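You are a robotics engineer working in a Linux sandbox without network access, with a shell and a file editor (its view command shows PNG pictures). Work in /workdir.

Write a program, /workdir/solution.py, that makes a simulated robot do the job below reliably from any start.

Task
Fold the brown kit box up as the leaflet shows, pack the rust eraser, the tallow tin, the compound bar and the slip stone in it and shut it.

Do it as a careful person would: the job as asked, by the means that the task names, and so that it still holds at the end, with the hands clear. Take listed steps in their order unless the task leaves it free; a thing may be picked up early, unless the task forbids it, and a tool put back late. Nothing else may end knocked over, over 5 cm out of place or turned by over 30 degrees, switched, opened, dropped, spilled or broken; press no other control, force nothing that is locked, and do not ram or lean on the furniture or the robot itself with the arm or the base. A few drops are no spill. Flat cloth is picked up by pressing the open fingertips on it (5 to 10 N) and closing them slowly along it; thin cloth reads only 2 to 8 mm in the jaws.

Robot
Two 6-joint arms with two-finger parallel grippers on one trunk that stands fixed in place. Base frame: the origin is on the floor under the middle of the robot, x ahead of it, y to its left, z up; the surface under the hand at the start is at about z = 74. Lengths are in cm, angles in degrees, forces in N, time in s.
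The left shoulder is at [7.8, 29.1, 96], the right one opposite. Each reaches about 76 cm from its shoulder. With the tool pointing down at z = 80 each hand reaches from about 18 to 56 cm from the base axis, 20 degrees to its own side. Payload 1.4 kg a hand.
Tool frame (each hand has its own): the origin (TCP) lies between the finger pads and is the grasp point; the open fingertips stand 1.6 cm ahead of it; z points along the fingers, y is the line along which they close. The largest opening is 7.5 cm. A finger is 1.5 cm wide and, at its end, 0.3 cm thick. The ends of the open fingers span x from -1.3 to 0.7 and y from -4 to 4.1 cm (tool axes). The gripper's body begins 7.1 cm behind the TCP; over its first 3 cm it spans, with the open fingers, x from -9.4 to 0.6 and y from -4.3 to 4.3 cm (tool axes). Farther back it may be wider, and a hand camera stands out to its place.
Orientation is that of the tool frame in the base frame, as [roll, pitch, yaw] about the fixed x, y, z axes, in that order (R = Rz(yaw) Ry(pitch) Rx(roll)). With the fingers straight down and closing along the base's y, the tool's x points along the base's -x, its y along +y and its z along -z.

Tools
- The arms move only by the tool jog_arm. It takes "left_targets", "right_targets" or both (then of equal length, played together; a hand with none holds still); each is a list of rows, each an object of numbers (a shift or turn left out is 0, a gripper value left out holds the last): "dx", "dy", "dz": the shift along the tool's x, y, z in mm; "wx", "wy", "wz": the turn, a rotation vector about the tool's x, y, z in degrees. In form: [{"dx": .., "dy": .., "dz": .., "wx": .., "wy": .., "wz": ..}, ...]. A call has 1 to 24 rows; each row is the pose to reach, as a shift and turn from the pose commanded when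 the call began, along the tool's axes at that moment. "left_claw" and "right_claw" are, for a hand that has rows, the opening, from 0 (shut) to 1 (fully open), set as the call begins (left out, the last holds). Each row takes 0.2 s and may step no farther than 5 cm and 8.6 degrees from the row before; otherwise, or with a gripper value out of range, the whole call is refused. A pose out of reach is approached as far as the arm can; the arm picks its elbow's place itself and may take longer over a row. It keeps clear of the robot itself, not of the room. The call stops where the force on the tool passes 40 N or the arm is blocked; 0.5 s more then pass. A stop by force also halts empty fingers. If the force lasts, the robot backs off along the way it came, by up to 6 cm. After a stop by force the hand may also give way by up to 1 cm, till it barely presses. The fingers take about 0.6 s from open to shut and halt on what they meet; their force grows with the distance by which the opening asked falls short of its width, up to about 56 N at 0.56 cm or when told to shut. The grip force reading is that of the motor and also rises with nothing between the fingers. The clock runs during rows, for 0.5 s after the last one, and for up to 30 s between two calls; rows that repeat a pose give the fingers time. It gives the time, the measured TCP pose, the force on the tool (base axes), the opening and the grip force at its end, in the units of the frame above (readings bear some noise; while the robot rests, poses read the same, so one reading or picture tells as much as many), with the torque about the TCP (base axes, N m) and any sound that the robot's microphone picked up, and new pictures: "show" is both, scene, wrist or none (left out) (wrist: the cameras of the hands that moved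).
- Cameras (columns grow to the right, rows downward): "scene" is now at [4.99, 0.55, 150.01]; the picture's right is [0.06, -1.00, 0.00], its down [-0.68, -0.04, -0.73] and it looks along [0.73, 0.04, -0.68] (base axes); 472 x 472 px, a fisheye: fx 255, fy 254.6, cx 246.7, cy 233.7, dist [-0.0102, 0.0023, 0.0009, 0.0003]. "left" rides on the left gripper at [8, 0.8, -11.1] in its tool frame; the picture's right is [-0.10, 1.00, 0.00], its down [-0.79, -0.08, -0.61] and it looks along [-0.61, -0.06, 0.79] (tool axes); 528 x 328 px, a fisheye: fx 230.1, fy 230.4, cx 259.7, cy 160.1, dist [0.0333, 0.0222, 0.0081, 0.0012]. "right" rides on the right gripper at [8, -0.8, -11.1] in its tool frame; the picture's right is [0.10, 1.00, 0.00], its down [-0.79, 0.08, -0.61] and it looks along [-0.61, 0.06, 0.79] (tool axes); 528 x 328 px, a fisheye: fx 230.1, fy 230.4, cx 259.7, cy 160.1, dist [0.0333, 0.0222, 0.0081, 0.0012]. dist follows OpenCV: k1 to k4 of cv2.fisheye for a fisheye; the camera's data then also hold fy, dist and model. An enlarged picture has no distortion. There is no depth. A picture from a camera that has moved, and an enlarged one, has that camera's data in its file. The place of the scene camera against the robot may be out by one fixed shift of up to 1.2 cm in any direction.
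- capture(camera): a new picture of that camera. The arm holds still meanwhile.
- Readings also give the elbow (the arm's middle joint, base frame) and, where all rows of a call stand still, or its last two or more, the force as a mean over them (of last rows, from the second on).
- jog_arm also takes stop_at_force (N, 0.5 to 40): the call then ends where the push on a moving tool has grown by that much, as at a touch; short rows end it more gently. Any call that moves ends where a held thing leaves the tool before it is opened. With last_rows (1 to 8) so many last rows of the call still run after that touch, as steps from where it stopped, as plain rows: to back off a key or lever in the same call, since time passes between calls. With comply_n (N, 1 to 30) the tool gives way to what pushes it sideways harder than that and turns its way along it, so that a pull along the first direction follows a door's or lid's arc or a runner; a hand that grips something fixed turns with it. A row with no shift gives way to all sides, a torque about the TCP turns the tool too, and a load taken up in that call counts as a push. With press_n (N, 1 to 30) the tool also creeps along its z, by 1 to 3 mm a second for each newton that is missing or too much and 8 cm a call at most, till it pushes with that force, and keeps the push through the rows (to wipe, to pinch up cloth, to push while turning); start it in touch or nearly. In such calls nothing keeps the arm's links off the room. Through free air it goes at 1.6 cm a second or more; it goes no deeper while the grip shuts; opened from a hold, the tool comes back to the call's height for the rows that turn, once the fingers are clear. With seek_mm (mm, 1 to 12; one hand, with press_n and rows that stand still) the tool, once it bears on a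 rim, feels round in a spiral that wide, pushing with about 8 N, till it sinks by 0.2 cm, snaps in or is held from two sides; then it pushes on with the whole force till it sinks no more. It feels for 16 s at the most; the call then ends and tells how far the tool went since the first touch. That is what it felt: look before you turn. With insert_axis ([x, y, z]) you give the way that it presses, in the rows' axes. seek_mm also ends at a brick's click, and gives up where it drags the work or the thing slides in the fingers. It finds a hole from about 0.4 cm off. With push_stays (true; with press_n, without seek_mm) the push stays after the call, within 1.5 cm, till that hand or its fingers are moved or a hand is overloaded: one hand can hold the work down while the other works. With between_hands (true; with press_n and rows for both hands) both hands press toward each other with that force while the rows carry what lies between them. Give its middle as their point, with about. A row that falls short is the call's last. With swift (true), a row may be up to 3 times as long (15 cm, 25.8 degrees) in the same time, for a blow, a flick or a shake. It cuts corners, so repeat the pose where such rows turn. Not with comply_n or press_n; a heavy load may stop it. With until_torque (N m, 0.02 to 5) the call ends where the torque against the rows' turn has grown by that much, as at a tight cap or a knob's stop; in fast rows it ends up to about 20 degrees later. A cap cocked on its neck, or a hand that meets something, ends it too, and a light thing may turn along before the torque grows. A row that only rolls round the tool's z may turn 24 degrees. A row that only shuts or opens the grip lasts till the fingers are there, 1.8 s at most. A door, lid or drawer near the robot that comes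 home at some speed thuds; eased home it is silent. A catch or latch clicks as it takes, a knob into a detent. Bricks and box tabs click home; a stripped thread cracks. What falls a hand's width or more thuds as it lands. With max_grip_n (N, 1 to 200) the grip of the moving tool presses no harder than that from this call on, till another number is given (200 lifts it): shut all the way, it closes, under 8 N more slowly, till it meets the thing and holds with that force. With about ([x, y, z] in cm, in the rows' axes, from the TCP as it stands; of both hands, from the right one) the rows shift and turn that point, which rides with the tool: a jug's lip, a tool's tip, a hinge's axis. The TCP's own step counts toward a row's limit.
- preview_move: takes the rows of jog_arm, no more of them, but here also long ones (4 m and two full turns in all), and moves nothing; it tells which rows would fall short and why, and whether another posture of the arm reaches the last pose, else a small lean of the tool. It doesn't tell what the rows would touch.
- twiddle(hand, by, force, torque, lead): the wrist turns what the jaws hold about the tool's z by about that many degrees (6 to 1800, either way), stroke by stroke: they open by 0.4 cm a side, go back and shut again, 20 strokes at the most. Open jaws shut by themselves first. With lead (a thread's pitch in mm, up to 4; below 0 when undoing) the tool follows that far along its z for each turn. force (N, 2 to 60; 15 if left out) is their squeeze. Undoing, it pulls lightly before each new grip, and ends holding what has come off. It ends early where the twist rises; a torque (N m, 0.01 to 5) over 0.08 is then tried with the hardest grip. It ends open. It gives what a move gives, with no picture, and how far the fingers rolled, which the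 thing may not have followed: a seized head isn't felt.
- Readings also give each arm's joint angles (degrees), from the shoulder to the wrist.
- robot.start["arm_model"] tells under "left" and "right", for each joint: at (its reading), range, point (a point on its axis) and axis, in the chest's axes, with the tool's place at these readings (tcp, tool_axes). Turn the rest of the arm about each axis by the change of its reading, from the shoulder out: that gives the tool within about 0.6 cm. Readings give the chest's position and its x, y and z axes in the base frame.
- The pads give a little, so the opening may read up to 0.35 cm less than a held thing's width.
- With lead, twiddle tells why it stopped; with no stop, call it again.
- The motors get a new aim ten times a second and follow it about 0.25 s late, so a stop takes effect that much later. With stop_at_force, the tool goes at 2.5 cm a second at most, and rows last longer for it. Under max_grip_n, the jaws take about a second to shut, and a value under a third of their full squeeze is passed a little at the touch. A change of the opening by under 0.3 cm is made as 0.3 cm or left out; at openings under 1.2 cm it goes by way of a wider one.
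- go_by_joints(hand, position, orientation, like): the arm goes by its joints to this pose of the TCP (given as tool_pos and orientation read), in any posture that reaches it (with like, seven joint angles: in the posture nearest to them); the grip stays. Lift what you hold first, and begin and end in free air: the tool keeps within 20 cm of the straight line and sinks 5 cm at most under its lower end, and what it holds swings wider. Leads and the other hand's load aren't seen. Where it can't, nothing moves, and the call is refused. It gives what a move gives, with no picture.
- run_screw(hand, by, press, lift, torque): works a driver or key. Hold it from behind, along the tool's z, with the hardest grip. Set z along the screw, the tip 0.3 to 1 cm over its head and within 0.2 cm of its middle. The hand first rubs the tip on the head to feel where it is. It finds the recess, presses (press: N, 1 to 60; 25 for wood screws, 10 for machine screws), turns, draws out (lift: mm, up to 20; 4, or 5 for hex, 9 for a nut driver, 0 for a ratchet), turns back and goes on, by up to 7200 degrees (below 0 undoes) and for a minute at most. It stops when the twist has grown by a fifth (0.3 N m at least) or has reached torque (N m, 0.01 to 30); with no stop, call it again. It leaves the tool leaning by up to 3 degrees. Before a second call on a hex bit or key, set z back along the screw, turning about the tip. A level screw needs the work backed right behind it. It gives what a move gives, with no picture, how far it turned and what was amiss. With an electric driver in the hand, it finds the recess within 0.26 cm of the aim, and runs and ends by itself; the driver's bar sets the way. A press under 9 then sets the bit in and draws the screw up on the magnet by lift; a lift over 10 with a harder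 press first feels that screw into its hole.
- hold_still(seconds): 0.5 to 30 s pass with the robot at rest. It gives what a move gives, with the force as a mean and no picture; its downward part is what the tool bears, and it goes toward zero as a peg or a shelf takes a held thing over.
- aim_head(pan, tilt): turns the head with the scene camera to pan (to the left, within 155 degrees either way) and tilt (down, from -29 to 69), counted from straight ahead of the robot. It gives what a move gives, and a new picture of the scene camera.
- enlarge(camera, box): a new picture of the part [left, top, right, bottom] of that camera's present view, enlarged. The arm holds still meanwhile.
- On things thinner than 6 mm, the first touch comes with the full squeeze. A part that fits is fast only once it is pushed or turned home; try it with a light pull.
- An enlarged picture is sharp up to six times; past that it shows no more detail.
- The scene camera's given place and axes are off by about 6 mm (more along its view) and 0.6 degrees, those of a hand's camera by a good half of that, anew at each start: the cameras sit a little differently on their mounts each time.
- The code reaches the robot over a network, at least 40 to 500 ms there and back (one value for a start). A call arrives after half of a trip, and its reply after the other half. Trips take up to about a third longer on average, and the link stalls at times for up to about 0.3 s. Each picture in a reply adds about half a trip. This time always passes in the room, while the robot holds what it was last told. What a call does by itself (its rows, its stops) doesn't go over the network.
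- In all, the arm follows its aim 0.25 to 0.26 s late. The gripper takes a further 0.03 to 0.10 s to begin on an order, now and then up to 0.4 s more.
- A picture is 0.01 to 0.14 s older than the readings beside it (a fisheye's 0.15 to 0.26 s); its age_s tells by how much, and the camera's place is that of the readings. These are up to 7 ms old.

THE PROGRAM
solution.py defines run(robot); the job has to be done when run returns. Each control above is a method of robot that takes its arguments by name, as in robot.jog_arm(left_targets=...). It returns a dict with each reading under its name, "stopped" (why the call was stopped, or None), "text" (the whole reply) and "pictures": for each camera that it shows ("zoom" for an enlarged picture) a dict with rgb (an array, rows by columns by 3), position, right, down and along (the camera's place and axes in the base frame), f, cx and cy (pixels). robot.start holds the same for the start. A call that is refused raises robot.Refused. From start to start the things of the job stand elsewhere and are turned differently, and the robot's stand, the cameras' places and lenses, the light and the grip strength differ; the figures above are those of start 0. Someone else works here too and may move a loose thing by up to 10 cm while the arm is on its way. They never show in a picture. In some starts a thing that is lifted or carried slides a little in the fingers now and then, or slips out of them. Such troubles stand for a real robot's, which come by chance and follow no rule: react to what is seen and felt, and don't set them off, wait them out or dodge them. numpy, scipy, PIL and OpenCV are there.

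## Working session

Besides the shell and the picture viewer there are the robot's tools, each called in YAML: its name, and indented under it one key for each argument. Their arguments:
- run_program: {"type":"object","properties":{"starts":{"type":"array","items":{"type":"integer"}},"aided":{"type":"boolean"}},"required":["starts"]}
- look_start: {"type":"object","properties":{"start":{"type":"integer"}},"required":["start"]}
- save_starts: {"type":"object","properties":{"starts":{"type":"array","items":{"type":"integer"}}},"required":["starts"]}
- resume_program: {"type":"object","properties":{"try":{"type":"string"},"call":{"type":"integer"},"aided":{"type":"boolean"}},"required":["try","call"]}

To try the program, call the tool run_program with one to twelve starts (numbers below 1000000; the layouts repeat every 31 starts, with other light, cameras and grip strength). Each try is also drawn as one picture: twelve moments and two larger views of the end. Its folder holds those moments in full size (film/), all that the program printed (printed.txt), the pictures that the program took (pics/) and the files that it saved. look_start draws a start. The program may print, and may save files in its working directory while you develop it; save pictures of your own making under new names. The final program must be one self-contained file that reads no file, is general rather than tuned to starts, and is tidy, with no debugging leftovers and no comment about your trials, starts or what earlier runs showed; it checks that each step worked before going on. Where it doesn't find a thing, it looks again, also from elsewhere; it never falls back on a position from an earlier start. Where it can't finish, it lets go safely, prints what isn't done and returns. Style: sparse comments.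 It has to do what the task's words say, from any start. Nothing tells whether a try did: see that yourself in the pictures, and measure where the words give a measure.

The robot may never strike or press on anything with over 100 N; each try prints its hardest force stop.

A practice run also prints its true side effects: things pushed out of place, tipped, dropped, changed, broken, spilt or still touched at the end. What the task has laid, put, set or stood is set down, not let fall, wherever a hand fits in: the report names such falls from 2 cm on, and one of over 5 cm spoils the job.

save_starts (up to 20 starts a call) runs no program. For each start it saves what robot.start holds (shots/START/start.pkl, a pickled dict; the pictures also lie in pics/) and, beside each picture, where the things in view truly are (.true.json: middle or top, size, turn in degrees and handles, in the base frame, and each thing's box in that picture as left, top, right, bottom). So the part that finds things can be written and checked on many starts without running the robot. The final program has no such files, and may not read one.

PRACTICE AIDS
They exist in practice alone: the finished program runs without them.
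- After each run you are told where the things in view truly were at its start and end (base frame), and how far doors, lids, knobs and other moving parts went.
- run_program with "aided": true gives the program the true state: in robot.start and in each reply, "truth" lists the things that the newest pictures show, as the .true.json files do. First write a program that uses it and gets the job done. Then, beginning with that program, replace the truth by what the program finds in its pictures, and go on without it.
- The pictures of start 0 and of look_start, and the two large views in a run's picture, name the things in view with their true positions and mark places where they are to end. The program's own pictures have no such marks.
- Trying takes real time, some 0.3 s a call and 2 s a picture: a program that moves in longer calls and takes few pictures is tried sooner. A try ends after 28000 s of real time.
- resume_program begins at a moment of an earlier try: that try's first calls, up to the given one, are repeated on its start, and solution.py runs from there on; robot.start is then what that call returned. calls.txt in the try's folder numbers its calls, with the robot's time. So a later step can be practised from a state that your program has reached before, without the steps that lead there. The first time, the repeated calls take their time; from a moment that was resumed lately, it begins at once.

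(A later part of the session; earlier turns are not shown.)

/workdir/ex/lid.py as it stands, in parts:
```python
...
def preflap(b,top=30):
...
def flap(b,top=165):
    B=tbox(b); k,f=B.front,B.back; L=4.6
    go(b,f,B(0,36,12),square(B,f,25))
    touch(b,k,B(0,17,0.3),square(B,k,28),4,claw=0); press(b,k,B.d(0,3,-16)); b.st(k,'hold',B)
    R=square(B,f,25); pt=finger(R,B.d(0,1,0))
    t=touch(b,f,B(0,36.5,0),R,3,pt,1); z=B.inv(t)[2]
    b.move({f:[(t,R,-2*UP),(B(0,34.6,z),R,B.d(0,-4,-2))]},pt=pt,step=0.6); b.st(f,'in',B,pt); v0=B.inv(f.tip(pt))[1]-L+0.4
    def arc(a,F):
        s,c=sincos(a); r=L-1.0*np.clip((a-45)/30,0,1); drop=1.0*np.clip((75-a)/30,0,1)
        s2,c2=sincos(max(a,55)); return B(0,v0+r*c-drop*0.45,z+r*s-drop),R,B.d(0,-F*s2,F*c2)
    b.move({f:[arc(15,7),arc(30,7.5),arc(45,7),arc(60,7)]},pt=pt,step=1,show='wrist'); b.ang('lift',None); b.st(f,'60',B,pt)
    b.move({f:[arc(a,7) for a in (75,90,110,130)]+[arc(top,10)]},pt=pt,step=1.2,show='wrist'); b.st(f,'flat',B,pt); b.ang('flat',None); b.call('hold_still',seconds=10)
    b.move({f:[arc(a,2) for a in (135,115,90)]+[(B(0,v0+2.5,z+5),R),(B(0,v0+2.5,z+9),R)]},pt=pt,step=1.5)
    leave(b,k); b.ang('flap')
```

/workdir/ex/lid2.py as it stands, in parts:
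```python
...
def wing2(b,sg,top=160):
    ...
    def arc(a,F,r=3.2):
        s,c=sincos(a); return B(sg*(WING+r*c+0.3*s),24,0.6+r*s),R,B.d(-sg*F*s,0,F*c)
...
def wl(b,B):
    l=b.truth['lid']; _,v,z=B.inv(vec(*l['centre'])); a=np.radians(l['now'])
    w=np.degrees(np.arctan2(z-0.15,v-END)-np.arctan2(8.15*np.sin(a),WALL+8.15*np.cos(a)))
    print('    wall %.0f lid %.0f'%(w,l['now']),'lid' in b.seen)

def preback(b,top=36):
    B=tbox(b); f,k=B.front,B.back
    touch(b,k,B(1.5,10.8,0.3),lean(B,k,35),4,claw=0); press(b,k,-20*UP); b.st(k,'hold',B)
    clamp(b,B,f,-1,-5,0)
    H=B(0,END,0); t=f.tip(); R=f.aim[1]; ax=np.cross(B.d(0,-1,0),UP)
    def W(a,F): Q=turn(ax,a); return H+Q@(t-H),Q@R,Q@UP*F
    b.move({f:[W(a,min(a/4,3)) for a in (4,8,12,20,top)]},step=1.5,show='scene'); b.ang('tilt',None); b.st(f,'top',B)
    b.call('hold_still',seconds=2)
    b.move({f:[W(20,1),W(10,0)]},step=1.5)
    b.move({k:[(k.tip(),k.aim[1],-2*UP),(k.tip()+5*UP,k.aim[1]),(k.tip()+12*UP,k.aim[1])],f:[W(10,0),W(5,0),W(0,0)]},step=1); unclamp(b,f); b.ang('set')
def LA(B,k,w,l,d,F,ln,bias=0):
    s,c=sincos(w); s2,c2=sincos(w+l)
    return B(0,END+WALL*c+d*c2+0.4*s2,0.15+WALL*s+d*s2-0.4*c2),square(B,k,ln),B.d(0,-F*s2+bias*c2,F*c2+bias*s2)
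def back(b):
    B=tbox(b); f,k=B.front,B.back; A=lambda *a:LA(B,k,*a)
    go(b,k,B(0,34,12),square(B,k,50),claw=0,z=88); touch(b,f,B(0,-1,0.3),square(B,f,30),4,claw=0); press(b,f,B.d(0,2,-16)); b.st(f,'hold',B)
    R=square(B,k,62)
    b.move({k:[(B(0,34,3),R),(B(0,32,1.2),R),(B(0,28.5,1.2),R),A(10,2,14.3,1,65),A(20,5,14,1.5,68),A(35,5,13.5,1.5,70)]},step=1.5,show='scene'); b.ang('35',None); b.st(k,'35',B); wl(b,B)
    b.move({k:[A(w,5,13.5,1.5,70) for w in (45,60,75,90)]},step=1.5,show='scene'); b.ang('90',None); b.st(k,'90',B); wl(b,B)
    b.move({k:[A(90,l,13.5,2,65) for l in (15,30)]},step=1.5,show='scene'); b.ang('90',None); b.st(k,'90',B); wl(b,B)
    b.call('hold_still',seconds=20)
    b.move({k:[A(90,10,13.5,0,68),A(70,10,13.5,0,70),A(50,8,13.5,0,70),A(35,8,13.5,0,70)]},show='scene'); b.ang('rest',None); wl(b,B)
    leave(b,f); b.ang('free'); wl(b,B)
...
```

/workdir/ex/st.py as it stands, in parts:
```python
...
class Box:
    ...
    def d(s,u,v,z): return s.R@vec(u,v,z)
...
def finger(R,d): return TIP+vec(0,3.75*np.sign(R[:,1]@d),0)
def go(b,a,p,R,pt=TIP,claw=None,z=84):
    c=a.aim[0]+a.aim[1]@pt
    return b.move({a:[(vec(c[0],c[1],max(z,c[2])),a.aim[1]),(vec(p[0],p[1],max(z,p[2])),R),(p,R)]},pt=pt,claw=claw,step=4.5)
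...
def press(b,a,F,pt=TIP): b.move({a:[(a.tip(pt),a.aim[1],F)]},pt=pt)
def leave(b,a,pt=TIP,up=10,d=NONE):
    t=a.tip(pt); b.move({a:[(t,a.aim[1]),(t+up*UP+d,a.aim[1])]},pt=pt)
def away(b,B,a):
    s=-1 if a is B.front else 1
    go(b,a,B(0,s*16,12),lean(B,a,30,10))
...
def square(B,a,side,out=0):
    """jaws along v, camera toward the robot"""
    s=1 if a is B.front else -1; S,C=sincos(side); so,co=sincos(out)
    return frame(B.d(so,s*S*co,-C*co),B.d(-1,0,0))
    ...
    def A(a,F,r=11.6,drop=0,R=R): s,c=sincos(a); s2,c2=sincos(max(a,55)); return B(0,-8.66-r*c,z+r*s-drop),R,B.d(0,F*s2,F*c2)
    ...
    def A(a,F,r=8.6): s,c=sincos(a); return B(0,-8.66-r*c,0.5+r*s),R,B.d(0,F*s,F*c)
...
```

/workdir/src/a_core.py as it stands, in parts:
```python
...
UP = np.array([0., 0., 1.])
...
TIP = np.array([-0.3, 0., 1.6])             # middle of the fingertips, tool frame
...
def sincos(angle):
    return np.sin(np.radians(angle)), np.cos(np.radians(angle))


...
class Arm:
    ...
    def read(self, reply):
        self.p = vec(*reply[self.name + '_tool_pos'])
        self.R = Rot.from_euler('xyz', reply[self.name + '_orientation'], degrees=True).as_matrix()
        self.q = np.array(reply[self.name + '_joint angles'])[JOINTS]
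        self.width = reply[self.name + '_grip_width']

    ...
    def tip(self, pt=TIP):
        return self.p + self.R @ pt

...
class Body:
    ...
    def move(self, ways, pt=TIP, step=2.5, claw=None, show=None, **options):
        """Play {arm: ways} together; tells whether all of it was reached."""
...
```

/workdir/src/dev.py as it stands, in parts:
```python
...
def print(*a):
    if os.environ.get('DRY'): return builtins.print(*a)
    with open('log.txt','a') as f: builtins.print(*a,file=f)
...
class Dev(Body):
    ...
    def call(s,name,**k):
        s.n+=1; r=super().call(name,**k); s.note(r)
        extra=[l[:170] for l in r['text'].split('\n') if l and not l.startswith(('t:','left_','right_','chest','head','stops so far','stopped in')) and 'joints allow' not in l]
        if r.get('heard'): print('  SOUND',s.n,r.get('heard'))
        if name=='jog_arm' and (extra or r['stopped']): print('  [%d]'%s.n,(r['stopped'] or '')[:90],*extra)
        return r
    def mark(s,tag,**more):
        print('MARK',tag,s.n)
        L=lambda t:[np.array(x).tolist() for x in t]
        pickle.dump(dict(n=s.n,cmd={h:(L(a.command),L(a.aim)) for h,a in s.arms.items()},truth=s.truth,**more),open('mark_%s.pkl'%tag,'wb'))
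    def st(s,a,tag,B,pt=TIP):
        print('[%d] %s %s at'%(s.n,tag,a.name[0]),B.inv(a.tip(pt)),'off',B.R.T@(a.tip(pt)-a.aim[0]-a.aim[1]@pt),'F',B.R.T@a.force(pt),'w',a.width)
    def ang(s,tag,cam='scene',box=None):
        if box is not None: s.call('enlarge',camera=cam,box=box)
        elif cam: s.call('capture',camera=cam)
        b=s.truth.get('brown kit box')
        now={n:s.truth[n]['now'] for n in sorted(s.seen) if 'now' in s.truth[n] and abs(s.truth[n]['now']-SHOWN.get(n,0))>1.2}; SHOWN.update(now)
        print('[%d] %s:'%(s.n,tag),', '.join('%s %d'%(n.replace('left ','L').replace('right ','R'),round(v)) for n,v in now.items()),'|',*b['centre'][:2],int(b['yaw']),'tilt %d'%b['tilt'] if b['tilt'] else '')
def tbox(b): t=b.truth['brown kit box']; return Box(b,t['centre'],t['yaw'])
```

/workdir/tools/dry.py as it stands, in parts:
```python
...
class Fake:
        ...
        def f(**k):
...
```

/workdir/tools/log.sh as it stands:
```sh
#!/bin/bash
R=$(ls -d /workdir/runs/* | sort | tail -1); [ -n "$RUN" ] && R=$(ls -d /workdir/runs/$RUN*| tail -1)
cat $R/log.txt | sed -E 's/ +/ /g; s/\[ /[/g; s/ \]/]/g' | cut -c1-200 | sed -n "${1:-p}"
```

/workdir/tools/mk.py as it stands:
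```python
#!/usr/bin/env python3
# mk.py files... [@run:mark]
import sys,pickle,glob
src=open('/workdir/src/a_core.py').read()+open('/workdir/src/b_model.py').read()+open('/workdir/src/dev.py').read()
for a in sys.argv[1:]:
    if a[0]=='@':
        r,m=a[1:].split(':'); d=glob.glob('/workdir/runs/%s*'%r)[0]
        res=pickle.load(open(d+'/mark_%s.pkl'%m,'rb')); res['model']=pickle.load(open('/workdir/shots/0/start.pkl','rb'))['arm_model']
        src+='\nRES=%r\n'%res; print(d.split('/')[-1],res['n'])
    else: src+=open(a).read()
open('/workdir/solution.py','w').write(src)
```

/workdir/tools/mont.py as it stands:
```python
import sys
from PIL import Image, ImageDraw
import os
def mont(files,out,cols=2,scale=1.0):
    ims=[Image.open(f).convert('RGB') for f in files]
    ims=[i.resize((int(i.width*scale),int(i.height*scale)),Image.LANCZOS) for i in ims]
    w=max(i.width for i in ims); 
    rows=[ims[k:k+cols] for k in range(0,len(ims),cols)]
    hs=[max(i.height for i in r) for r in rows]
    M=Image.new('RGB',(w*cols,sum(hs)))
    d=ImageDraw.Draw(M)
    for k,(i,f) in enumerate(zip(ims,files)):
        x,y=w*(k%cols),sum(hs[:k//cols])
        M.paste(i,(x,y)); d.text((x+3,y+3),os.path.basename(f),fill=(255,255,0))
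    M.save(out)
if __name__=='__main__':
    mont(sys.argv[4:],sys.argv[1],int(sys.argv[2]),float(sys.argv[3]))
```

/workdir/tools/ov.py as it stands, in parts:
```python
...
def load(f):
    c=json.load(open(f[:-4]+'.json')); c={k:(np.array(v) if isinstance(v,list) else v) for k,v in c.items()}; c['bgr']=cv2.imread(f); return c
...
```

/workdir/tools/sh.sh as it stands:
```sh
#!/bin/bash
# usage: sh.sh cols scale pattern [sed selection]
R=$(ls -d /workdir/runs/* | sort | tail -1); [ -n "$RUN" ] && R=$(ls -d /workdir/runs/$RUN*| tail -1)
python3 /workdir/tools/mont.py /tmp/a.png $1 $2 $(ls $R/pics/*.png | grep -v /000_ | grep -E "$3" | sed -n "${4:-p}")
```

resume_program:
  try: "042_start1"
  call: 307
  aided: true

```text
start 1: the program ran to its end; ended at 937 s after 12 calls; force stops 0; side effects: none; picture: runs/043_start1/film.png
truly, at the start (base frame, cm): brown kit box middle [43.0, -5.8, 74.1], turned 5.0 degrees; rust eraser middle [28.8, 29.8, 75.0], turned -16.0 degrees; brown kit box inside top [43.0, -5.7, 74.3], turned 5.0 degrees; tallow tin middle [32.6, -39.8, 75.0], turned 162.0 degrees; compound bar middle [45.7, 39.8, 75.0], turned -84.0 degrees; slip stone middle [56.1, -33.9, 74.9], turned 162.0 degrees; brown kit box left front ear middle [31.7, -18.2, 74.1], turned to -0.0 degrees (shut 90.0, open 0.0); brown kit box left side middle [30.7, -7.0, 74.1], turned to 0.0 degrees (shut 90.0, open 0.0); brown kit box left back ear middle [29.6, 4.2, 74.1], turned to 0.0 degrees (shut 90.0, open 0.0); brown kit box left lid wing middle [29.6, 15.7, 74.1], turned to 0.0 degrees (shut 90.0, open 0.0); brown kit box front wall middle [44.1, -17.2, 74.1], turned to -0.0 degrees (shut 90.0, open 0.0); brown kit box wall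 top middle [44.4, -20.3, 74.1], turned to -0.0 degrees (shut 90.0, open 0.0); brown kit box inner wall middle [44.7, -23.3, 74.1], turned to -0.0 degrees (shut 90.0, open 0.0); brown kit box back wall middle [41.9, 5.5, 74.1], turned to -0.0 degrees (shut 90.0, open 0.0); brown kit box lid middle [40.9, 16.4, 74.1], turned to 0.0 degrees (shut 90.0, open 0.0); brown kit box lid flap middle [39.9, 26.8, 74.1], turned to 0.0 degrees (shut 90.0, open 0.0)
truly, at the end (base frame, cm): brown kit box middle [38.8, -13.9, 74.1], turned -14.0 degrees; rust eraser middle [28.2, 30.0, 75.0], turned -20.0 degrees; tallow tin middle [32.6, -39.8, 75.0], turned 162.0 degrees; compound bar middle [45.7, 39.8, 75.0], turned -84.0 degrees; slip stone middle [56.1, -33.9, 74.9], turned 162.0 degrees; brown kit box wall top middle [36.8, -22.0, 79.7], turned to 85.1 degrees (shut 90.0, open 0.0); brown kit box front wall middle [36.7, -22.3, 76.9], turned to 89.5 degrees (shut 90.0, open 0.0); brown kit box inner wall middle [36.9, -21.6, 77.0], turned to 94.1 degrees (shut 90.0, open 0.0); brown kit box left front ear middle [30.3, -20.4, 76.9], turned to 89.6 degrees (shut 90.0, open 0.0); brown kit box lid middle [39.6, -10.8, 84.8], turned to 58.1 degrees (shut 90.0, open 0.0); brown kit box lid flap middle [37.8, -17.9, 88.0], turned to 103.1 degrees (shut 90.0, open 0.0); brown kit box right side middle [48.2, -16.3, 76.9], turned to 90.0 degrees (shut 90.0, open 0.0); brown kit box left side middle [29.5, -11.6, 76.9], turned to 89.8 degrees (shut 90.0, open 0.0); brown kit box left lid wing middle [30.8, -10.3, 83.5], turned to 102.9 degrees (shut 90.0, open 0.0); brown kit box right lid wing middle [47.7, -14.5, 83.5], turned to 102.9 degrees (shut 90.0, open 0.0); brown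 kit box back wall middle [41.0, -5.1, 76.9], turned to 82.0 degrees (shut 90.0, open 0.0)
truly, parts that move: brown kit box left front ear turns from 90 (shut) to 0 (open) degrees: -0 at the start, -0 to 89.6 on the way, 89.6 at the end; brown kit box left side turns from 90 (shut) to 0 (open) degrees: 0 at the start, 0 to 89.8 on the way, 89.8 at the end; brown kit box left back ear turns from 90 (shut) to 0 (open) degrees: 0 at the start, 0 to 93.4 on the way, 93.3 at the end; brown kit box left lid wing turns from 90 (shut) to 0 (open) degrees: 0 at the start, 0 to 103.2 on the way, 102.9 at the end; brown kit box front wall turns from 90 (shut) to 0 (open) degrees: -0 at the start, -0 to 89.5 on the way, 89.5 at the end; brown kit box wall top turns from 90 (shut) to 0 (open) degrees: -0 at the start, -0 to 85.4 on the way, 85.1 at the end; brown kit box inner wall turns from 90 (shut) to 0 (open) degrees: -0 at the start, -0 to 94.3 on the way, 94.1 at the end; brown kit box back wall turns from 90 (shut) to 0 (open) degrees: -0 at the start, -0 to 90.6 on the way, 82 at the end
```

```bash
cd /workdir; tools/log.sh
```

```text
[308] at l at [-0.6 -6.3 5.8] off [-0.6 0.2 -0.2] F [0.5 -0.8 -2.] w 0.0
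[309] 12 N: lid 92 | 38.9 -14.4 -13 
[309] p l at [-0.7 -6.2 5.4] off [-0.1 0.2 -0.4] F [-0.9 0.5 -12.7] w 0.0
[310] 20 N: lid flap 104 | 38.9 -14.4 -13 
[310] p l at [-0.8 -6.1 5.3] off [-0.1 0.1 -0.1] F [-0.8 0.3 -15.5] w 0.0
[311] 28 N: | 38.9 -14.4 -13 
[311] p l at [-0.8 -6.1 5.3] off [-0. 0. -0.] F [-1.1 0.4 -16.4] w 0.0
[312] 34 N: | 38.9 -14.4 -13 
[312] p l at [-0.8 -6.1 5.2] off [0. -0. -0.] F [-0.7 0.4 -15.8] w 0.0
[319] free: lid 58, lid flap 103 | 38.8 -13.9 -14 
 wall 80 lid 58 True
```

```bash
cd /workdir; cat > ex/e19.py <<'E'
def shut2(b):
    B=tbox(b); f,k=B.front,B.back; A=lambda *a:LA(B,k,*a)
    pt=finger(square(B,k,30),B.d(0,-1,0))
    b.move({k:[(B(0,27,12),square(B,k,70))]},claw=1,pt=pt)
    R=square(B,f,60); go(b,f,B(0,-12,4.5),R); b.move({f:[(B(0,-9,4.5),R)]},step=0.7); b.st(f,'stop',B)
    b.move({k:[A(45,12,13.5,0.3,70),A(70,18,13.5,0.7,70),A(90,28,12,1.2,52),A(90,40,9.5,1.5,40),A(90,50,7,2,32)]},step=1.5,pt=pt,show='scene'); b.ang('50',None); b.st(k,'50',B,pt); wl(b,B)
    b.move({k:[A(90,68,6.6,2.2,28)]},step=1,pt=pt,show='both'); b.ang('68',None); b.st(k,'68',B,pt); wl(b,B); b.mark('in')
    b.move({f:[(B(0,-13,5.5),R),(B(0,-12.5,8.6),R),(B(0,-10,8.6),R,B.d(0,1,0)),(B(0,-7,7.4),R,B.d(0,3,0))]},step=1,show='both'); b.ang('guide',None); b.st(f,'guide',B); wl(b,B)
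    b.move({k:[A(90,80,6.6,4,24)],f:[(B(0,-7.2,7),R,B.d(0,3,0))]},step=0.5,pt={k:pt,f:TIP},show='both'); b.ang('80',None); b.st(k,'80',B,pt); wl(b,B)
    R=square(B,f,30)
    b.move({f:[(B(0,-11,8),square(B,f,50)),(B(0,-10,12),R),(B(0,-6.5,11),R)]},step=1.5,show='both'); b.ang('off',None); wl(b,B); b.mark('tucked')
    b.move({f:[(B(0,-6.5,8),R,-3*UP),(B(0,-6.5,5.8),R,-6*UP)]},step=0.7,show='both'); b.ang('down',None); b.st(f,'p',B); wl(b,B)
    for F in (15,30):
        b.move({f:[(f.tip(),R,-F*UP)]*3},show='scene'); b.ang('%d N'%F,None); b.st(f,'p',B)
    press(b,f,-3*UP); b.call('hold_still',seconds=30)
    leave(b,k,pt,d=B.d(0,8,0)); leave(b,f,d=B.d(0,-8,0)); b.ang('free'); wl(b,B); b.call('hold_still',seconds=30); b.ang('later'); wl(b,B)
    b.call('enlarge',camera='scene',box=[250,250,400,400])
def run(robot):
    b=Dev(robot)
    wing2(b,1); preflap(b); flap(b); B=tbox(b); away(b,B,B.front); preback(b); back(b); b.mark('back'); shut2(b)
E
python3 - <<'E'
s=open('ex/lid.py').read()
s=s.replace("b.move({f:[arc(a,7) for a in (75,90,110,130)]+[arc(top,10)]},pt=pt,step=1.2,show='wrist'); b.st(f,'flat',B,pt); b.ang('flat',None); b.call('hold_still',seconds=10)\n    b.move({f:[arc(a,2) for a in (135,115,90)]","b.move({f:[arc(a,4) for a in (75,90,105)]},pt=pt,step=1.2,show='wrist'); b.st(f,'flat',B,pt); b.ang('flat',None)\n    b.move({f:[arc(a,0) for a in (90,70)]").replace("[(B(0,v0+2.5,z+5),R),(B(0,v0+2.5,z+9),R)]","[(B(0,v0+4,z+4),R),(B(0,v0+4,z+9),R)]")
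open('ex/lid.py','w').write(s)
s=open('ex/lid2.py').read()
s=s.replace("(B(0,32,1.2),R),(B(0,28.5,1.2),R)","(B(0,33,1.0),R),(B(0,28.5,1.0),R)").replace("def preback(b,top=36)","def preback(b,top=42)").replace("B(0,34,12),square(B,k,50)","B(0,36,12),square(B,k,50)").replace("(B(0,34,3),R)","(B(0,36,3),R)")
open('ex/lid2.py','w').write(s)
E
python3 tools/mk.py ex/st.py ex/lid.py ex/lid2.py ex/e19.py @036:w2; python3 tools/dry.py 38.5 -13.2 -13 | grep -v -E 'swing|wall' | tail -40
```

```text
036_start1 237
   ! 242 go:300 wing2:484 run:544 [('limit', 3.0, 'l', 'j3', 3.0)]
   ! 251 wing2:487 run:544 [('limit', 3.0, 'l', 'j3', 8.0)]
   ! 253 go:300 touch:302 preflap:446 [('limit', 3.0, 'l', 'j3', 0.0)]
   ! 280 go:300 clamp:348 preback:497 [('limit', 3.0, 'r', 'j2', 6.0)]
   ! 282 preback:500 run:544 [('arms', 0.2, 'qc', 'arm', 'wrist', 8.0)]
   ! 288 go:300 back:509 run:544 [('limit', 0.0, 'l', 'j3', 12.0)]
   ! 292 back:511 run:544 [('limit', 1.0, 'l', 'j3', 5.0), ('low', 1.3, 'body', 9.0)]
MARK back 297
   ! 298 shut2:528 run:544 [('limit', 3.0, 'l', 'j3', 2.0)]
MARK in 302
MARK tucked 305
```

```bash
cd /workdir; sed -i 's/def preback(b,top=42)/def preback(b,top=38)/' ex/lid2.py; python3 tools/mk.py ex/st.py ex/lid.py ex/lid2.py ex/e19.py @036:w2
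```

```text
036_start1 237
```

resume_program:
  try: "036_start1"
  call: 237
  aided: true

```text
start 1: the program ran to its end; ended at 897 s after 81 calls; force stops 0; side effects: none; picture: runs/044_start1/film.png
truly, at the start (base frame, cm): brown kit box middle [43.0, -5.8, 74.1], turned 5.0 degrees; rust eraser middle [28.8, 29.8, 75.0], turned -16.0 degrees; brown kit box inside top [43.0, -5.7, 74.3], turned 5.0 degrees; tallow tin middle [32.6, -39.8, 75.0], turned 162.0 degrees; compound bar middle [45.7, 39.8, 75.0], turned -84.0 degrees; slip stone middle [56.1, -33.9, 74.9], turned 162.0 degrees; brown kit box left front ear middle [31.7, -18.2, 74.1], turned to -0.0 degrees (shut 90.0, open 0.0); brown kit box left side middle [30.7, -7.0, 74.1], turned to 0.0 degrees (shut 90.0, open 0.0); brown kit box left back ear middle [29.6, 4.2, 74.1], turned to 0.0 degrees (shut 90.0, open 0.0); brown kit box left lid wing middle [29.6, 15.7, 74.1], turned to 0.0 degrees (shut 90.0, open 0.0); brown kit box front wall middle [44.1, -17.2, 74.1], turned to -0.0 degrees (shut 90.0, open 0.0); brown kit box wall top middle [44.4, -20.3, 74.1], turned to -0.0 degrees (shut 90.0, open 0.0); brown kit box inner wall middle [44.7, -23.3, 74.1], turned to -0.0 degrees (shut 90.0, open 0.0); brown kit box back wall middle [41.9, 5.5, 74.1], turned to -0.0 degrees (shut 90.0, open 0.0); brown kit box lid middle [40.9, 16.4, 74.1], turned to 0.0 degrees (shut 90.0, open 0.0); brown kit box lid flap middle [39.9, 26.8, 74.1], turned to 0.0 degrees (shut 90.0, open 0.0)
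truly, at the end (base frame, cm): brown kit box middle [38.4, -13.0, 74.1], turned -15.0 degrees; rust eraser middle [28.2, 30.0, 75.0], turned -20.0 degrees; brown kit box inside top [38.5, -12.8, 74.3], turned -15.0 degrees; tallow tin middle [32.6, -39.8, 75.0], turned 162.0 degrees; slip stone middle [56.1, -33.9, 74.9], turned 162.0 degrees; brown kit box lid middle [41.0, -3.2, 86.4], turned to 52.6 degrees (shut 90.0, open 0.0); brown kit box lid flap middle [40.4, -5.4, 96.6], turned to -6.1 degrees (shut 90.0, open 0.0); brown kit box left lid wing middle [32.0, -3.0, 86.2], turned to 102.3 degrees (shut 90.0, open 0.0); brown kit box right lid wing middle [48.9, -7.5, 86.2], turned to 102.2 degrees (shut 90.0, open 0.0); brown kit box back wall middle [41.1, -2.9, 76.3], turned to 51.5 degrees (shut 90.0, open 0.0); brown kit box wall top middle [36.3, -21.0, 79.7], turned to 85.0 degrees (shut 90.0, open 0.0); brown kit box front wall middle [36.2, -21.3, 76.9], turned to 89.5 degrees (shut 90.0, open 0.0); brown kit box left back ear middle [34.1, -3.1, 76.9], turned to 88.9 degrees (shut 90.0, open 0.0); brown kit box inner wall middle [36.4, -20.7, 77.0], turned to 94.2 degrees (shut 90.0, open 0.0); brown kit box right back ear middle [47.1, -6.6, 76.9], turned to 89.0 degrees (shut 90.0, open 0.0); brown kit box left side middle [29.1, -10.5, 76.9], turned to 89.3 degrees (shut 90.0, open 0.0)
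truly, parts that move: brown kit box left front ear turns from 90 (shut) to 0 (open) degrees: -0 at the start, -0 to 89.6 on the way, 89.6 at the end; brown kit box left side turns from 90 (shut) to 0 (open) degrees: 0 at the start, 0 to 91.2 on the way, 89.3 at the end; brown kit box left back ear turns from 90 (shut) to 0 (open) degrees: 0 at the start, 0 to 165.3 on the way, 88.9 at the end; brown kit box left lid wing turns from 90 (shut) to 0 (open) degrees: 0 at the start, -0.2 to 172 on the way, 102.3 at the end; brown kit box front wall turns from 90 (shut) to 0 (open) degrees: -0 at the start, -0 to 89.5 on the way, 89.5 at the end; brown kit box wall top turns from 90 (shut) to 0 (open) degrees: -0 at the start, -0 to 85.4 on the way, 85 at the end; brown kit box inner wall turns from 90 (shut) to 0 (open) degrees: -0 at the start, -0 to 94.3 on the way, 94.2 at the end; brown kit box back wall turns from 90 (shut) to 0 (open) degrees: -0 at the start, -2.8 to 90.6 on the way, 51.5 at the end
```

```bash
cd /workdir; tools/log.sh
```

```text
[241] hold r at [-2.8 16. 0.2] off [0.1 -0.3 -0.3] F [2.8 0.3 -15.3] w 0.0
 swing a 92 r 2.5 M 16 [-1.7 1. 2.1]
 swing a 139 r 3.6 M 16 [-3. 1. -0.7]
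 swing a 168 r 3.5 M 16 [-1.6 1.1 -2.1]
[246] flat: Rback ear 102, Rlid wing 171 | 38.7 -12.8 -9 
[250] wing: Rback ear 98, Rlid wing 103 | 38.7 -12.8 -9 
[253] hold l at [-0.6 31.5 0.5] off [-0.1 -0.1 -0.2] F [-0. 0.3 -13.8] w 0.0
[256] tilt: Lside 89, lid 4, lid flap 26 | 39.1 -9.1 -10 tilt 31
[256] top r at [-10.1 6.8 14.4] off [-0.3 -0.4 -0.5] F [-0.1 1.3 3.8] w 0.22
[263] set: lid 0, lid flap 7 | 38.4 -13.1 -12 
[267] hold r at [-0.4 16.8 0.3] off [-0.2 0. -0.3] F [0.3 2.5 -14.9] w 0.0
[270] in l at [-0.4 34.5 0.1] off [-0.4 -0.1 0.1] F [0.3 -3.8 -2.4] w 7.49
[271] lift: lid flap 82 | 38.4 -13.1 -12 
[271] 60 l at [-0.4 30.7 3.9] off [-0.4 -1.4 0.8] F [0.7 -4. 1.5] w 7.49
[272] flat l at [-0.4 28.5 3.5] off [-0.4 -0.9 -0.1] F [0.3 -2.2 -0.3] w 7.49
[272] flat: lid flap 117 | 38.4 -13.1 -12 
[275] flap: lid flap 60 | 38.4 -13.1 -12 
[279] hold l at [0.9 10.7 0.6] off [-0.3 0.2 -0.3] F [-0.1 0.1 -17.3] w 0.0
[282] tilt: back wall 38 | 38.9 -11.3 -12 tilt 38
[282] top r at [-9.8 0.3 9.5] off [-0.3 0.2 0.1] F [0.6 1.2 1.8] w 0.22
[288] set: back wall 3 | 38.6 -13.5 -15 
[292] hold r at [0.2 -1.9 0.] off [0.1 -0.5 -0.5] F [-0.3 2.5 -13.2] w 0.0
[293] 35: lid 8 | 38.6 -13.8 -14 
[293] 35 l at [-0.2 23.4 11.7] off [-0.2 -0.4 -0.] F [0.4 0.3 1.] w 0.0
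 wall 32 lid 8 True
[294] 90: back wall 86, lid 10 | 38.6 -13.8 -14 
[294] 90 l at [-0.2 7.5 19.1] off [-0.2 -0.4 -0.1] F [-1. 1.1 -1.1] w 0.0
 wall 87 lid 10 True
[295] 90: back wall 91, lid 28 | 38.6 -13.8 -14 
[295] 90 l at [-0.2 2. 17.9] off [-0.2 -0.3 0.3] F [-0.7 -0.2 -1.7] w 0.0
 wall 92 lid 28 True
[297] rest: lid 12 | 38.6 -13.8 -14 
 wall 43 lid 12 True
[299] free: | 38.7 -13.8 -14 
 wall 43 lid 12 True
MARK back 299
[302] stop r at [-0.3 -9.4 3.9] off [-0.3 -0.4 -0.6] F [0.1 1.3 0.6] w 0.0
[303] 50: lid 47 | 38.7 -13.9 -14 
[303] 50 l at [-0.1 2.6 11.3] off [-0.1 -0.9 0.9] F [0.5 0.4 -2.3] w 7.49
 wall 91 lid 47 True
[304] 68: lid 64 | 38.7 -13.9 -14 
[304] 68 l at [-0.1 1.9 9.3] off [-0.1 -0.8 0.8] F [0.2 0.3 -3.] w 7.49
 wall 91 lid 64 True
MARK in 304
[305] guide: lid flap 76 | 38.7 -13.9 -14 
[305] guide r at [-0.1 -7.2 7.1] off [-0.1 -0.2 -0.3] F [0.2 3.6 0.5] w 0.0
 wall 90 lid 64 True
[306] 80: lid 65 | 38.7 -13.9 -14 
[306] 80 l at [-0.2 1.9 9.1] off [-0.2 -0.4 1.9] F [0.7 -2.2 -8.4] w 7.49
 wall 91 lid 65 True
[307] off: back wall 87, Lback ear 89, lid 85, lid flap -42 | 39.2 -12.2 -15 
 wall 80 lid 85 True
MARK tucked 307
[308] down: lid 93, lid flap -39 | 39.2 -12.2 -15 
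[308] p r at [-0.4 -8.6 4.] off [-0.4 -2.1 -1.8] F [-0.3 2.5 -0.2] w 0.0
 wall 80 lid 93 True
[309] 15 N: back wall 88, lid 87, lid flap -6 | 39.2 -12.2 -15 
[309] p r at [-1.8 -11.4 0.7] off [-1.4 -2.8 -3.2] F [0.2 -0.1 0.7] w 0.0
[310] 30 N: | 39.2 -12.2 -15 
[310] p r at [-2.2 -12.5 -0.5] off [-0.3 -1.2 -1.2] F [0. -0.8 -24.1] w 0.0
[315] free: back wall 52, lid 53 | 38.4 -13.0 -15 
 wall 48 lid 53 True
[317] later: | 38.4 -13.0 -15 
 wall 48 lid 53 True
```

```bash
cd /workdir; cat > ex/e20.py <<'E'
def run(robot):
    b=Dev(robot); B=tbox(b); f,k=B.front,B.back; A=lambda *a:LA(B,k,*a)
    pk=finger(square(B,k,30),B.d(0,-1,0)); pf=finger(square(B,f,0),B.d(0,1,0))
    def L(l,d,ln,F=0,up=0):
        s,c=sincos(l); return B(0,8.51-d*s+0.15*c,5.67+d*c+0.15*s+up),square(B,f,ln),B.d(0,F,-0.7 if F else 0)
    t=f.tip(); b.move({f:[(t+B.d(0,-4,1),f.aim[1]),(B(0,-14,16),square(B,f,20))]})
    b.move({f:[L(67,11.4,0,0,6),L(67,11.4,0,0,2),L(67,11.4,0)]},pt=pf,claw=1,step=1,show='both'); b.ang('on',None); b.st(f,'on',B,pf); wl(b,B)
    b.move({f:[L(67,10,1,2),L(67,8.6,4,4)]},pt=pf,step=0.6,show='both'); b.ang('folded',None); b.st(f,'folded',B,pf); wl(b,B)
    b.move({f:[L(74,8.6,11,4),L(81,8.6,18,4)]},pt=pf,step=0.6,show='both'); b.ang('81',None); b.st(f,'81',B,pf); wl(b,B)
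    b.move({k:[A(90,84,5,4,18)]},pt=pk,step=0.6); b.st(k,'hold',B,pk)
    b.move({f:[L(82,9.5,8,0),L(82,11,0,0,1.5),L(82,12,0,0,5)]},pt=pf,step=0.8,show='both'); b.ang('off',None); wl(b,B); b.mark('tucked')
    R=square(B,f,25)
    b.move({f:[(B(0,-5.5,11),R)]*3},claw=0)
    b.move({f:[(B(0,-5.5,8),R,-2*UP),(B(0,-5.5,5.8),R,-6*UP)]},step=0.7,show='both'); b.ang('down',None); b.st(f,'p',B); wl(b,B)
    for F in (15,28):
        b.move({f:[(f.tip(),R,-F*UP)]*3},show='scene'); b.ang('%d N'%F,None); b.st(f,'p',B)
    press(b,f,-3*UP); b.call('hold_still',seconds=30)
    leave(b,k,pk,d=B.d(0,8,0)); leave(b,f,d=B.d(0,-8,0)); b.ang('free'); wl(b,B); b.call('hold_still',seconds=30); b.ang('later'); wl(b,B)
    b.call('enlarge',camera='scene',box=[250,250,400,400])
E
python3 tools/mk.py ex/st.py ex/lid2.py ex/e20.py @044:in; python3 tools/dry.py 38.7 -13.9 -14 | grep -v -E 'swing|wall' | tail -40
```

```text
044_start1 304
   ! 307 run:486 [('arms', -0.7, 'qc', 'finger', 'finger', 5.0)]
   ! 308 run:487 [('arms', -0.7, 'qc', 'finger', 'finger', 0.0)]
   ! 309 run:488 [('arms', 0.7, 'qc', 'finger', 'finger', 0.0)]
MARK tucked 310
```

resume_program:
  try: "044_start1"
  call: 304
  aided: true

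```text
start 1: the program ran to its end; ended at 906 s after 18 calls; force stops 0; side effects: none; picture: runs/045_start1/film.png
truly, at the start (base frame, cm): brown kit box middle [43.0, -5.8, 74.1], turned 5.0 degrees; rust eraser middle [28.8, 29.8, 75.0], turned -16.0 degrees; brown kit box inside top [43.0, -5.7, 74.3], turned 5.0 degrees; tallow tin middle [32.6, -39.8, 75.0], turned 162.0 degrees; compound bar middle [45.7, 39.8, 75.0], turned -84.0 degrees; slip stone middle [56.1, -33.9, 74.9], turned 162.0 degrees; brown kit box left front ear middle [31.7, -18.2, 74.1], turned to -0.0 degrees (shut 90.0, open 0.0); brown kit box left side middle [30.7, -7.0, 74.1], turned to 0.0 degrees (shut 90.0, open 0.0); brown kit box left back ear middle [29.6, 4.2, 74.1], turned to 0.0 degrees (shut 90.0, open 0.0); brown kit box left lid wing middle [29.6, 15.7, 74.1], turned to 0.0 degrees (shut 90.0, open 0.0); brown kit box front wall middle [44.1, -17.2, 74.1], turned to -0.0 degrees (shut 90.0, open 0.0); brown kit box wall top middle [44.4, -20.3, 74.1], turned to -0.0 degrees (shut 90.0, open 0.0); brown kit box inner wall middle [44.7, -23.3, 74.1], turned to -0.0 degrees (shut 90.0, open 0.0); brown kit box back wall middle [41.9, 5.5, 74.1], turned to -0.0 degrees (shut 90.0, open 0.0); brown kit box lid middle [40.9, 16.4, 74.1], turned to 0.0 degrees (shut 90.0, open 0.0); brown kit box lid flap middle [39.9, 26.8, 74.1], turned to 0.0 degrees (shut 90.0, open 0.0)
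truly, at the end (base frame, cm): brown kit box middle [38.4, -16.5, 74.1], turned -17.0 degrees; rust eraser middle [28.2, 30.0, 75.0], turned -20.0 degrees; tallow tin middle [32.6, -39.8, 75.0], turned 162.0 degrees; compound bar middle [45.7, 39.8, 75.0], turned -84.0 degrees; slip stone middle [56.1, -33.9, 74.9], turned 162.0 degrees; brown kit box wall top middle [36.0, -24.5, 79.7], turned to 84.9 degrees (shut 90.0, open 0.0); brown kit box front wall middle [35.9, -24.8, 76.9], turned to 89.5 degrees (shut 90.0, open 0.0); brown kit box inner wall middle [36.1, -24.1, 77.0], turned to 94.3 degrees (shut 90.0, open 0.0); brown kit box lid flap middle [36.2, -23.7, 76.7], turned to 85.4 degrees (shut 90.0, open 0.0); brown kit box back wall middle [40.9, -8.1, 76.9], turned to 87.9 degrees (shut 90.0, open 0.0); brown kit box left back ear middle [34.3, -6.6, 76.9], turned to 89.6 degrees (shut 90.0, open 0.0); brown kit box lid middle [38.6, -15.8, 79.3], turned to 94.4 degrees (shut 90.0, open 0.0); brown kit box left lid wing middle [30.1, -13.6, 77.2], turned to 102.6 degrees (shut 90.0, open 0.0); brown kit box left side middle [29.1, -13.7, 76.9], turned to 89.7 degrees (shut 90.0, open 0.0); brown kit box right lid wing middle [46.9, -18.6, 77.2], turned to 102.4 degrees (shut 90.0, open 0.0); brown kit box right side middle [47.6, -19.3, 76.9], turned to 89.7 degrees (shut 90.0, open 0.0)
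truly, parts that move: brown kit box left front ear turns from 90 (shut) to 0 (open) degrees: -0 at the start, -0 to 89.6 on the way, 89.6 at the end; brown kit box left side turns from 90 (shut) to 0 (open) degrees: 0 at the start, 0 to 90.3 on the way, 89.7 at the end; brown kit box left back ear turns from 90 (shut) to 0 (open) degrees: 0 at the start, 0 to 94.1 on the way, 89.6 at the end; brown kit box left lid wing turns from 90 (shut) to 0 (open) degrees: 0 at the start, 0 to 103.2 on the way, 102.6 at the end; brown kit box front wall turns from 90 (shut) to 0 (open) degrees: -0 at the start, -0 to 89.5 on the way, 89.5 at the end; brown kit box wall top turns from 90 (shut) to 0 (open) degrees: -0 at the start, -0 to 85.4 on the way, 84.9 at the end; brown kit box inner wall turns from 90 (shut) to 0 (open) degrees: -0 at the start, -0 to 94.3 on the way, 94.3 at the end; brown kit box back wall turns from 90 (shut) to 0 (open) degrees: -0 at the start, -0.1 to 90.6 on the way, 87.9 at the end
```

```bash
cd /workdir; tools/log.sh
```

```text
[306] on: lid 67 | 38.7 -13.9 -14 
[306] on r at [-0. -1.9 10.3] off [-0. -0. 0.1] F [0.1 0.2 -0.] w 7.49
 wall 91 lid 67 True
[307] folded: back wall 86, lid 74, lid flap 94 | 38.8 -13.6 -14 
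[307] folded r at [-0.1 1.1 9.1] off [-0.1 0.5 -0.] F [0.4 3. 0.4] w 7.49
 wall 85 lid 74 True
[308] 81: Lback ear 89, lid 86, lid flap 103 | 38.8 -13.3 -14 
[308] 81 r at [-0. 0.9 7.3] off [-0. 0.8 0.1] F [0.6 1.2 1.9] w 7.49
 wall 85 lid 86 True
[309] hold l at [-0.5 3.2 6.8] off [-0.5 -0.5 0.2] F [1. 0.3 -3.9] w 7.49
[310] off: lid flap 92 | 38.9 -13.3 -14 
 wall 95 lid 86 True
MARK tucked 310
[312] down: back wall 88, lid 94, lid flap 86 | 38.4 -16.5 -17 
[312] p r at [-0.3 -6.2 5.2] off [-0.3 -0.7 -0.6] F [0. 0.6 -3.6] w 0.0
 wall 95 lid 94 True
[313] 15 N: | 38.4 -16.5 -17 
[313] p r at [-0.3 -6.3 5.] off [-0. -0.2 -0.2] F [0.1 -0.2 -13.8] w 0.0
[314] 28 N: | 38.4 -16.5 -17 
[314] p r at [-0.6 -6.5 4.6] off [-0.3 -0.2 -0.4] F [0.1 -0.7 -26.] w 0.0
[319] free: | 38.4 -16.5 -17 
 wall 95 lid 94 True
[321] later: | 38.4 -16.5 -17 
 wall 95 lid 94 True
```

```bash
cd /workdir; ls runs/045_start1/pics | grep png | tr '\n' ' '; tools/sh.sh 3 0.9 'right|zoom' '1,4p;$p'
```

```text
360_left.png 360_scene.png 362_right.png 362_scene.png 363_right.png 363_scene.png 364_right.png 364_scene.png 366_right.png 366_scene.png 368_right.png 368_scene.png 369_scene.png 370_scene.png 375_scene.png 377_scene.png 378_zoom.png 
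```

View /tmp/a.png

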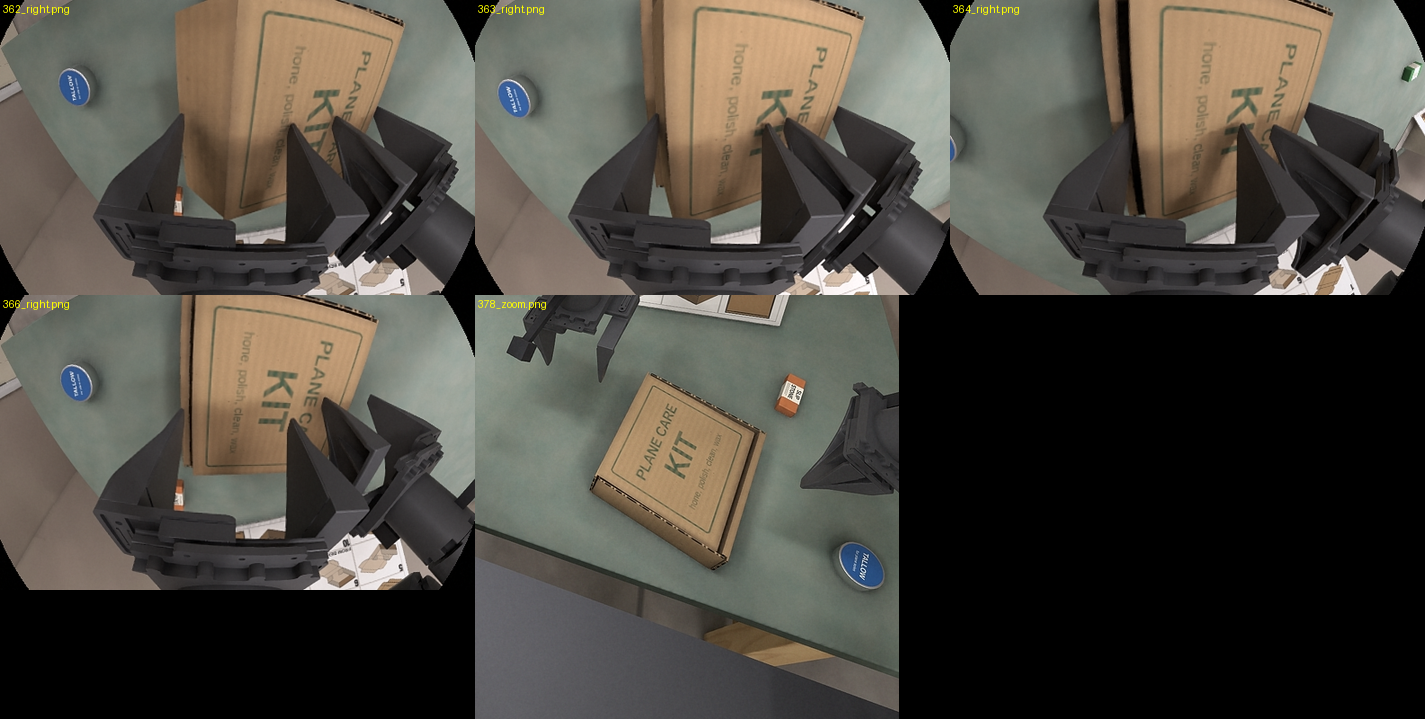

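```bash
cd /workdir; cat tools/cam.py; cat tools/ov.py | head -30; python3 - <<'E'
import pickle
S=pickle.load(open('shots/5/start.pkl','rb')); print(S.keys()); print({k:(v if k!='rgb' else v.shape) for k,v in S['pictures']['scene'].items()})
E
cat runs/045_start1/pics/378_zoom.json
```

```text
import numpy as np, cv2
def project(c,P):
    W=np.asarray(P,float)-c['position']
    x,y,z=W@c['right'],W@c['down'],W@c['along']
    if c.get('model')=='fisheye':
        r=np.hypot(x,y); t=np.arctan2(r,z); k=c['dist']
        d=t*(1+k[0]*t**2+k[1]*t**4+k[2]*t**6+k[3]*t**8)/np.maximum(r,1e-9)
        return np.stack([c['f']*x*d+c['cx'],c['fy']*y*d+c['cy']],-1)
    z=np.maximum(z,1e-6)
    return np.stack([c['f']*x/z+c['cx'],c.get('fy',c['f'])*y/z+c['cy']],-1)
def top(c,x0=0,x1=100,y0=-75,y1=75,S=3,z=74):
    yy,xx=np.meshgrid(np.arange(y1,y0,-1/S),np.arange(x1,x0,-1/S))
    uv=project(c,np.stack([xx,yy,np.full_like(xx,z)],-1)).astype('f')
    return cv2.remap(c['rgb'],uv[...,0],uv[...,1],cv2.INTER_LINEAR)
import sys,json,cv2,numpy as np
sys.path.insert(0,'/workdir/tools'); from cam import project
def load(f):
    c=json.load(open(f[:-4]+'.json')); c={k:(np.array(v) if isinstance(v,list) else v) for k,v in c.items()}; c['bgr']=cv2.imread(f); return c
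def ov(f,x,y,yaw,S=2):
    c=load(f); im=cv2.resize(c['bgr'],None,fx=S,fy=S,interpolation=cv2.INTER_CUBIC); a=np.radians(yaw); R=np.array([[np.cos(a),-np.sin(a)],[np.sin(a),np.cos(a)]])
    L=[((u,-14.2),(u,14.2)) for u in(-15.2,-9.64,9.64)]+[((-15.2,v),(9.64,v)) for v in(-8.5,8.5,14.2,-14.2)]+[((-9.2,30.5),(9.2,30.5))]
    for p,q in L:
        P=np.linspace(p,q,60)@R.T+[x,y]; uv=project(c,np.c_[P,np.full(60,74.3)])
        for u in uv: cv2.circle(im,(int((u[0]+.5)*S),int((u[1]+.5)*S)),1,(255,0,0),-1)
    return im
dict_keys(['stopped', 'text', 't', 'left_tool_pos', 'left_orientation', 'left_wrist_force', 'left_moment', 'left_grip_width', 'left_finger_force', 'left_joint angles', 'left_elbow', 'right_tool_pos', 'right_orientation', 'right_wrist_force', 'right_moment', 'right_grip_width', 'right_finger_force', 'right_joint angles', 'right_elbow', 'chest position', 'chest axes', 'head pan, tilt', 'pictures', 'arm_model'])
{'position': array([  2.16,  -1.05, 146.8 ]), 'right': array([-0.1548, -0.988 ,  0.    ]), 'down': array([-0.8946,  0.1401, -0.4243]), 'along': array([ 0.4192, -0.0657, -0.9055]), 'f': 255.0, 'cx': 246.7, 'cy': 233.7, 'fy': 254.6, 'dist': array([-0.0102,  0.0023,  0.0009,  0.0003]), 'model': 'fisheye', 'age_s': 0.236, 'rgb': (472, 472, 3)}
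{"position": [4.06, 2.8, 149.2], "right": [0.3072, -0.9516, 0.0], "down": [-0.7045, -0.2274, -0.6723], "along": [0.6398, 0.2065, -0.7403], "f": 555.6, "cx": -1.5, "cy": -36.0, "age_s": 0.224}
```

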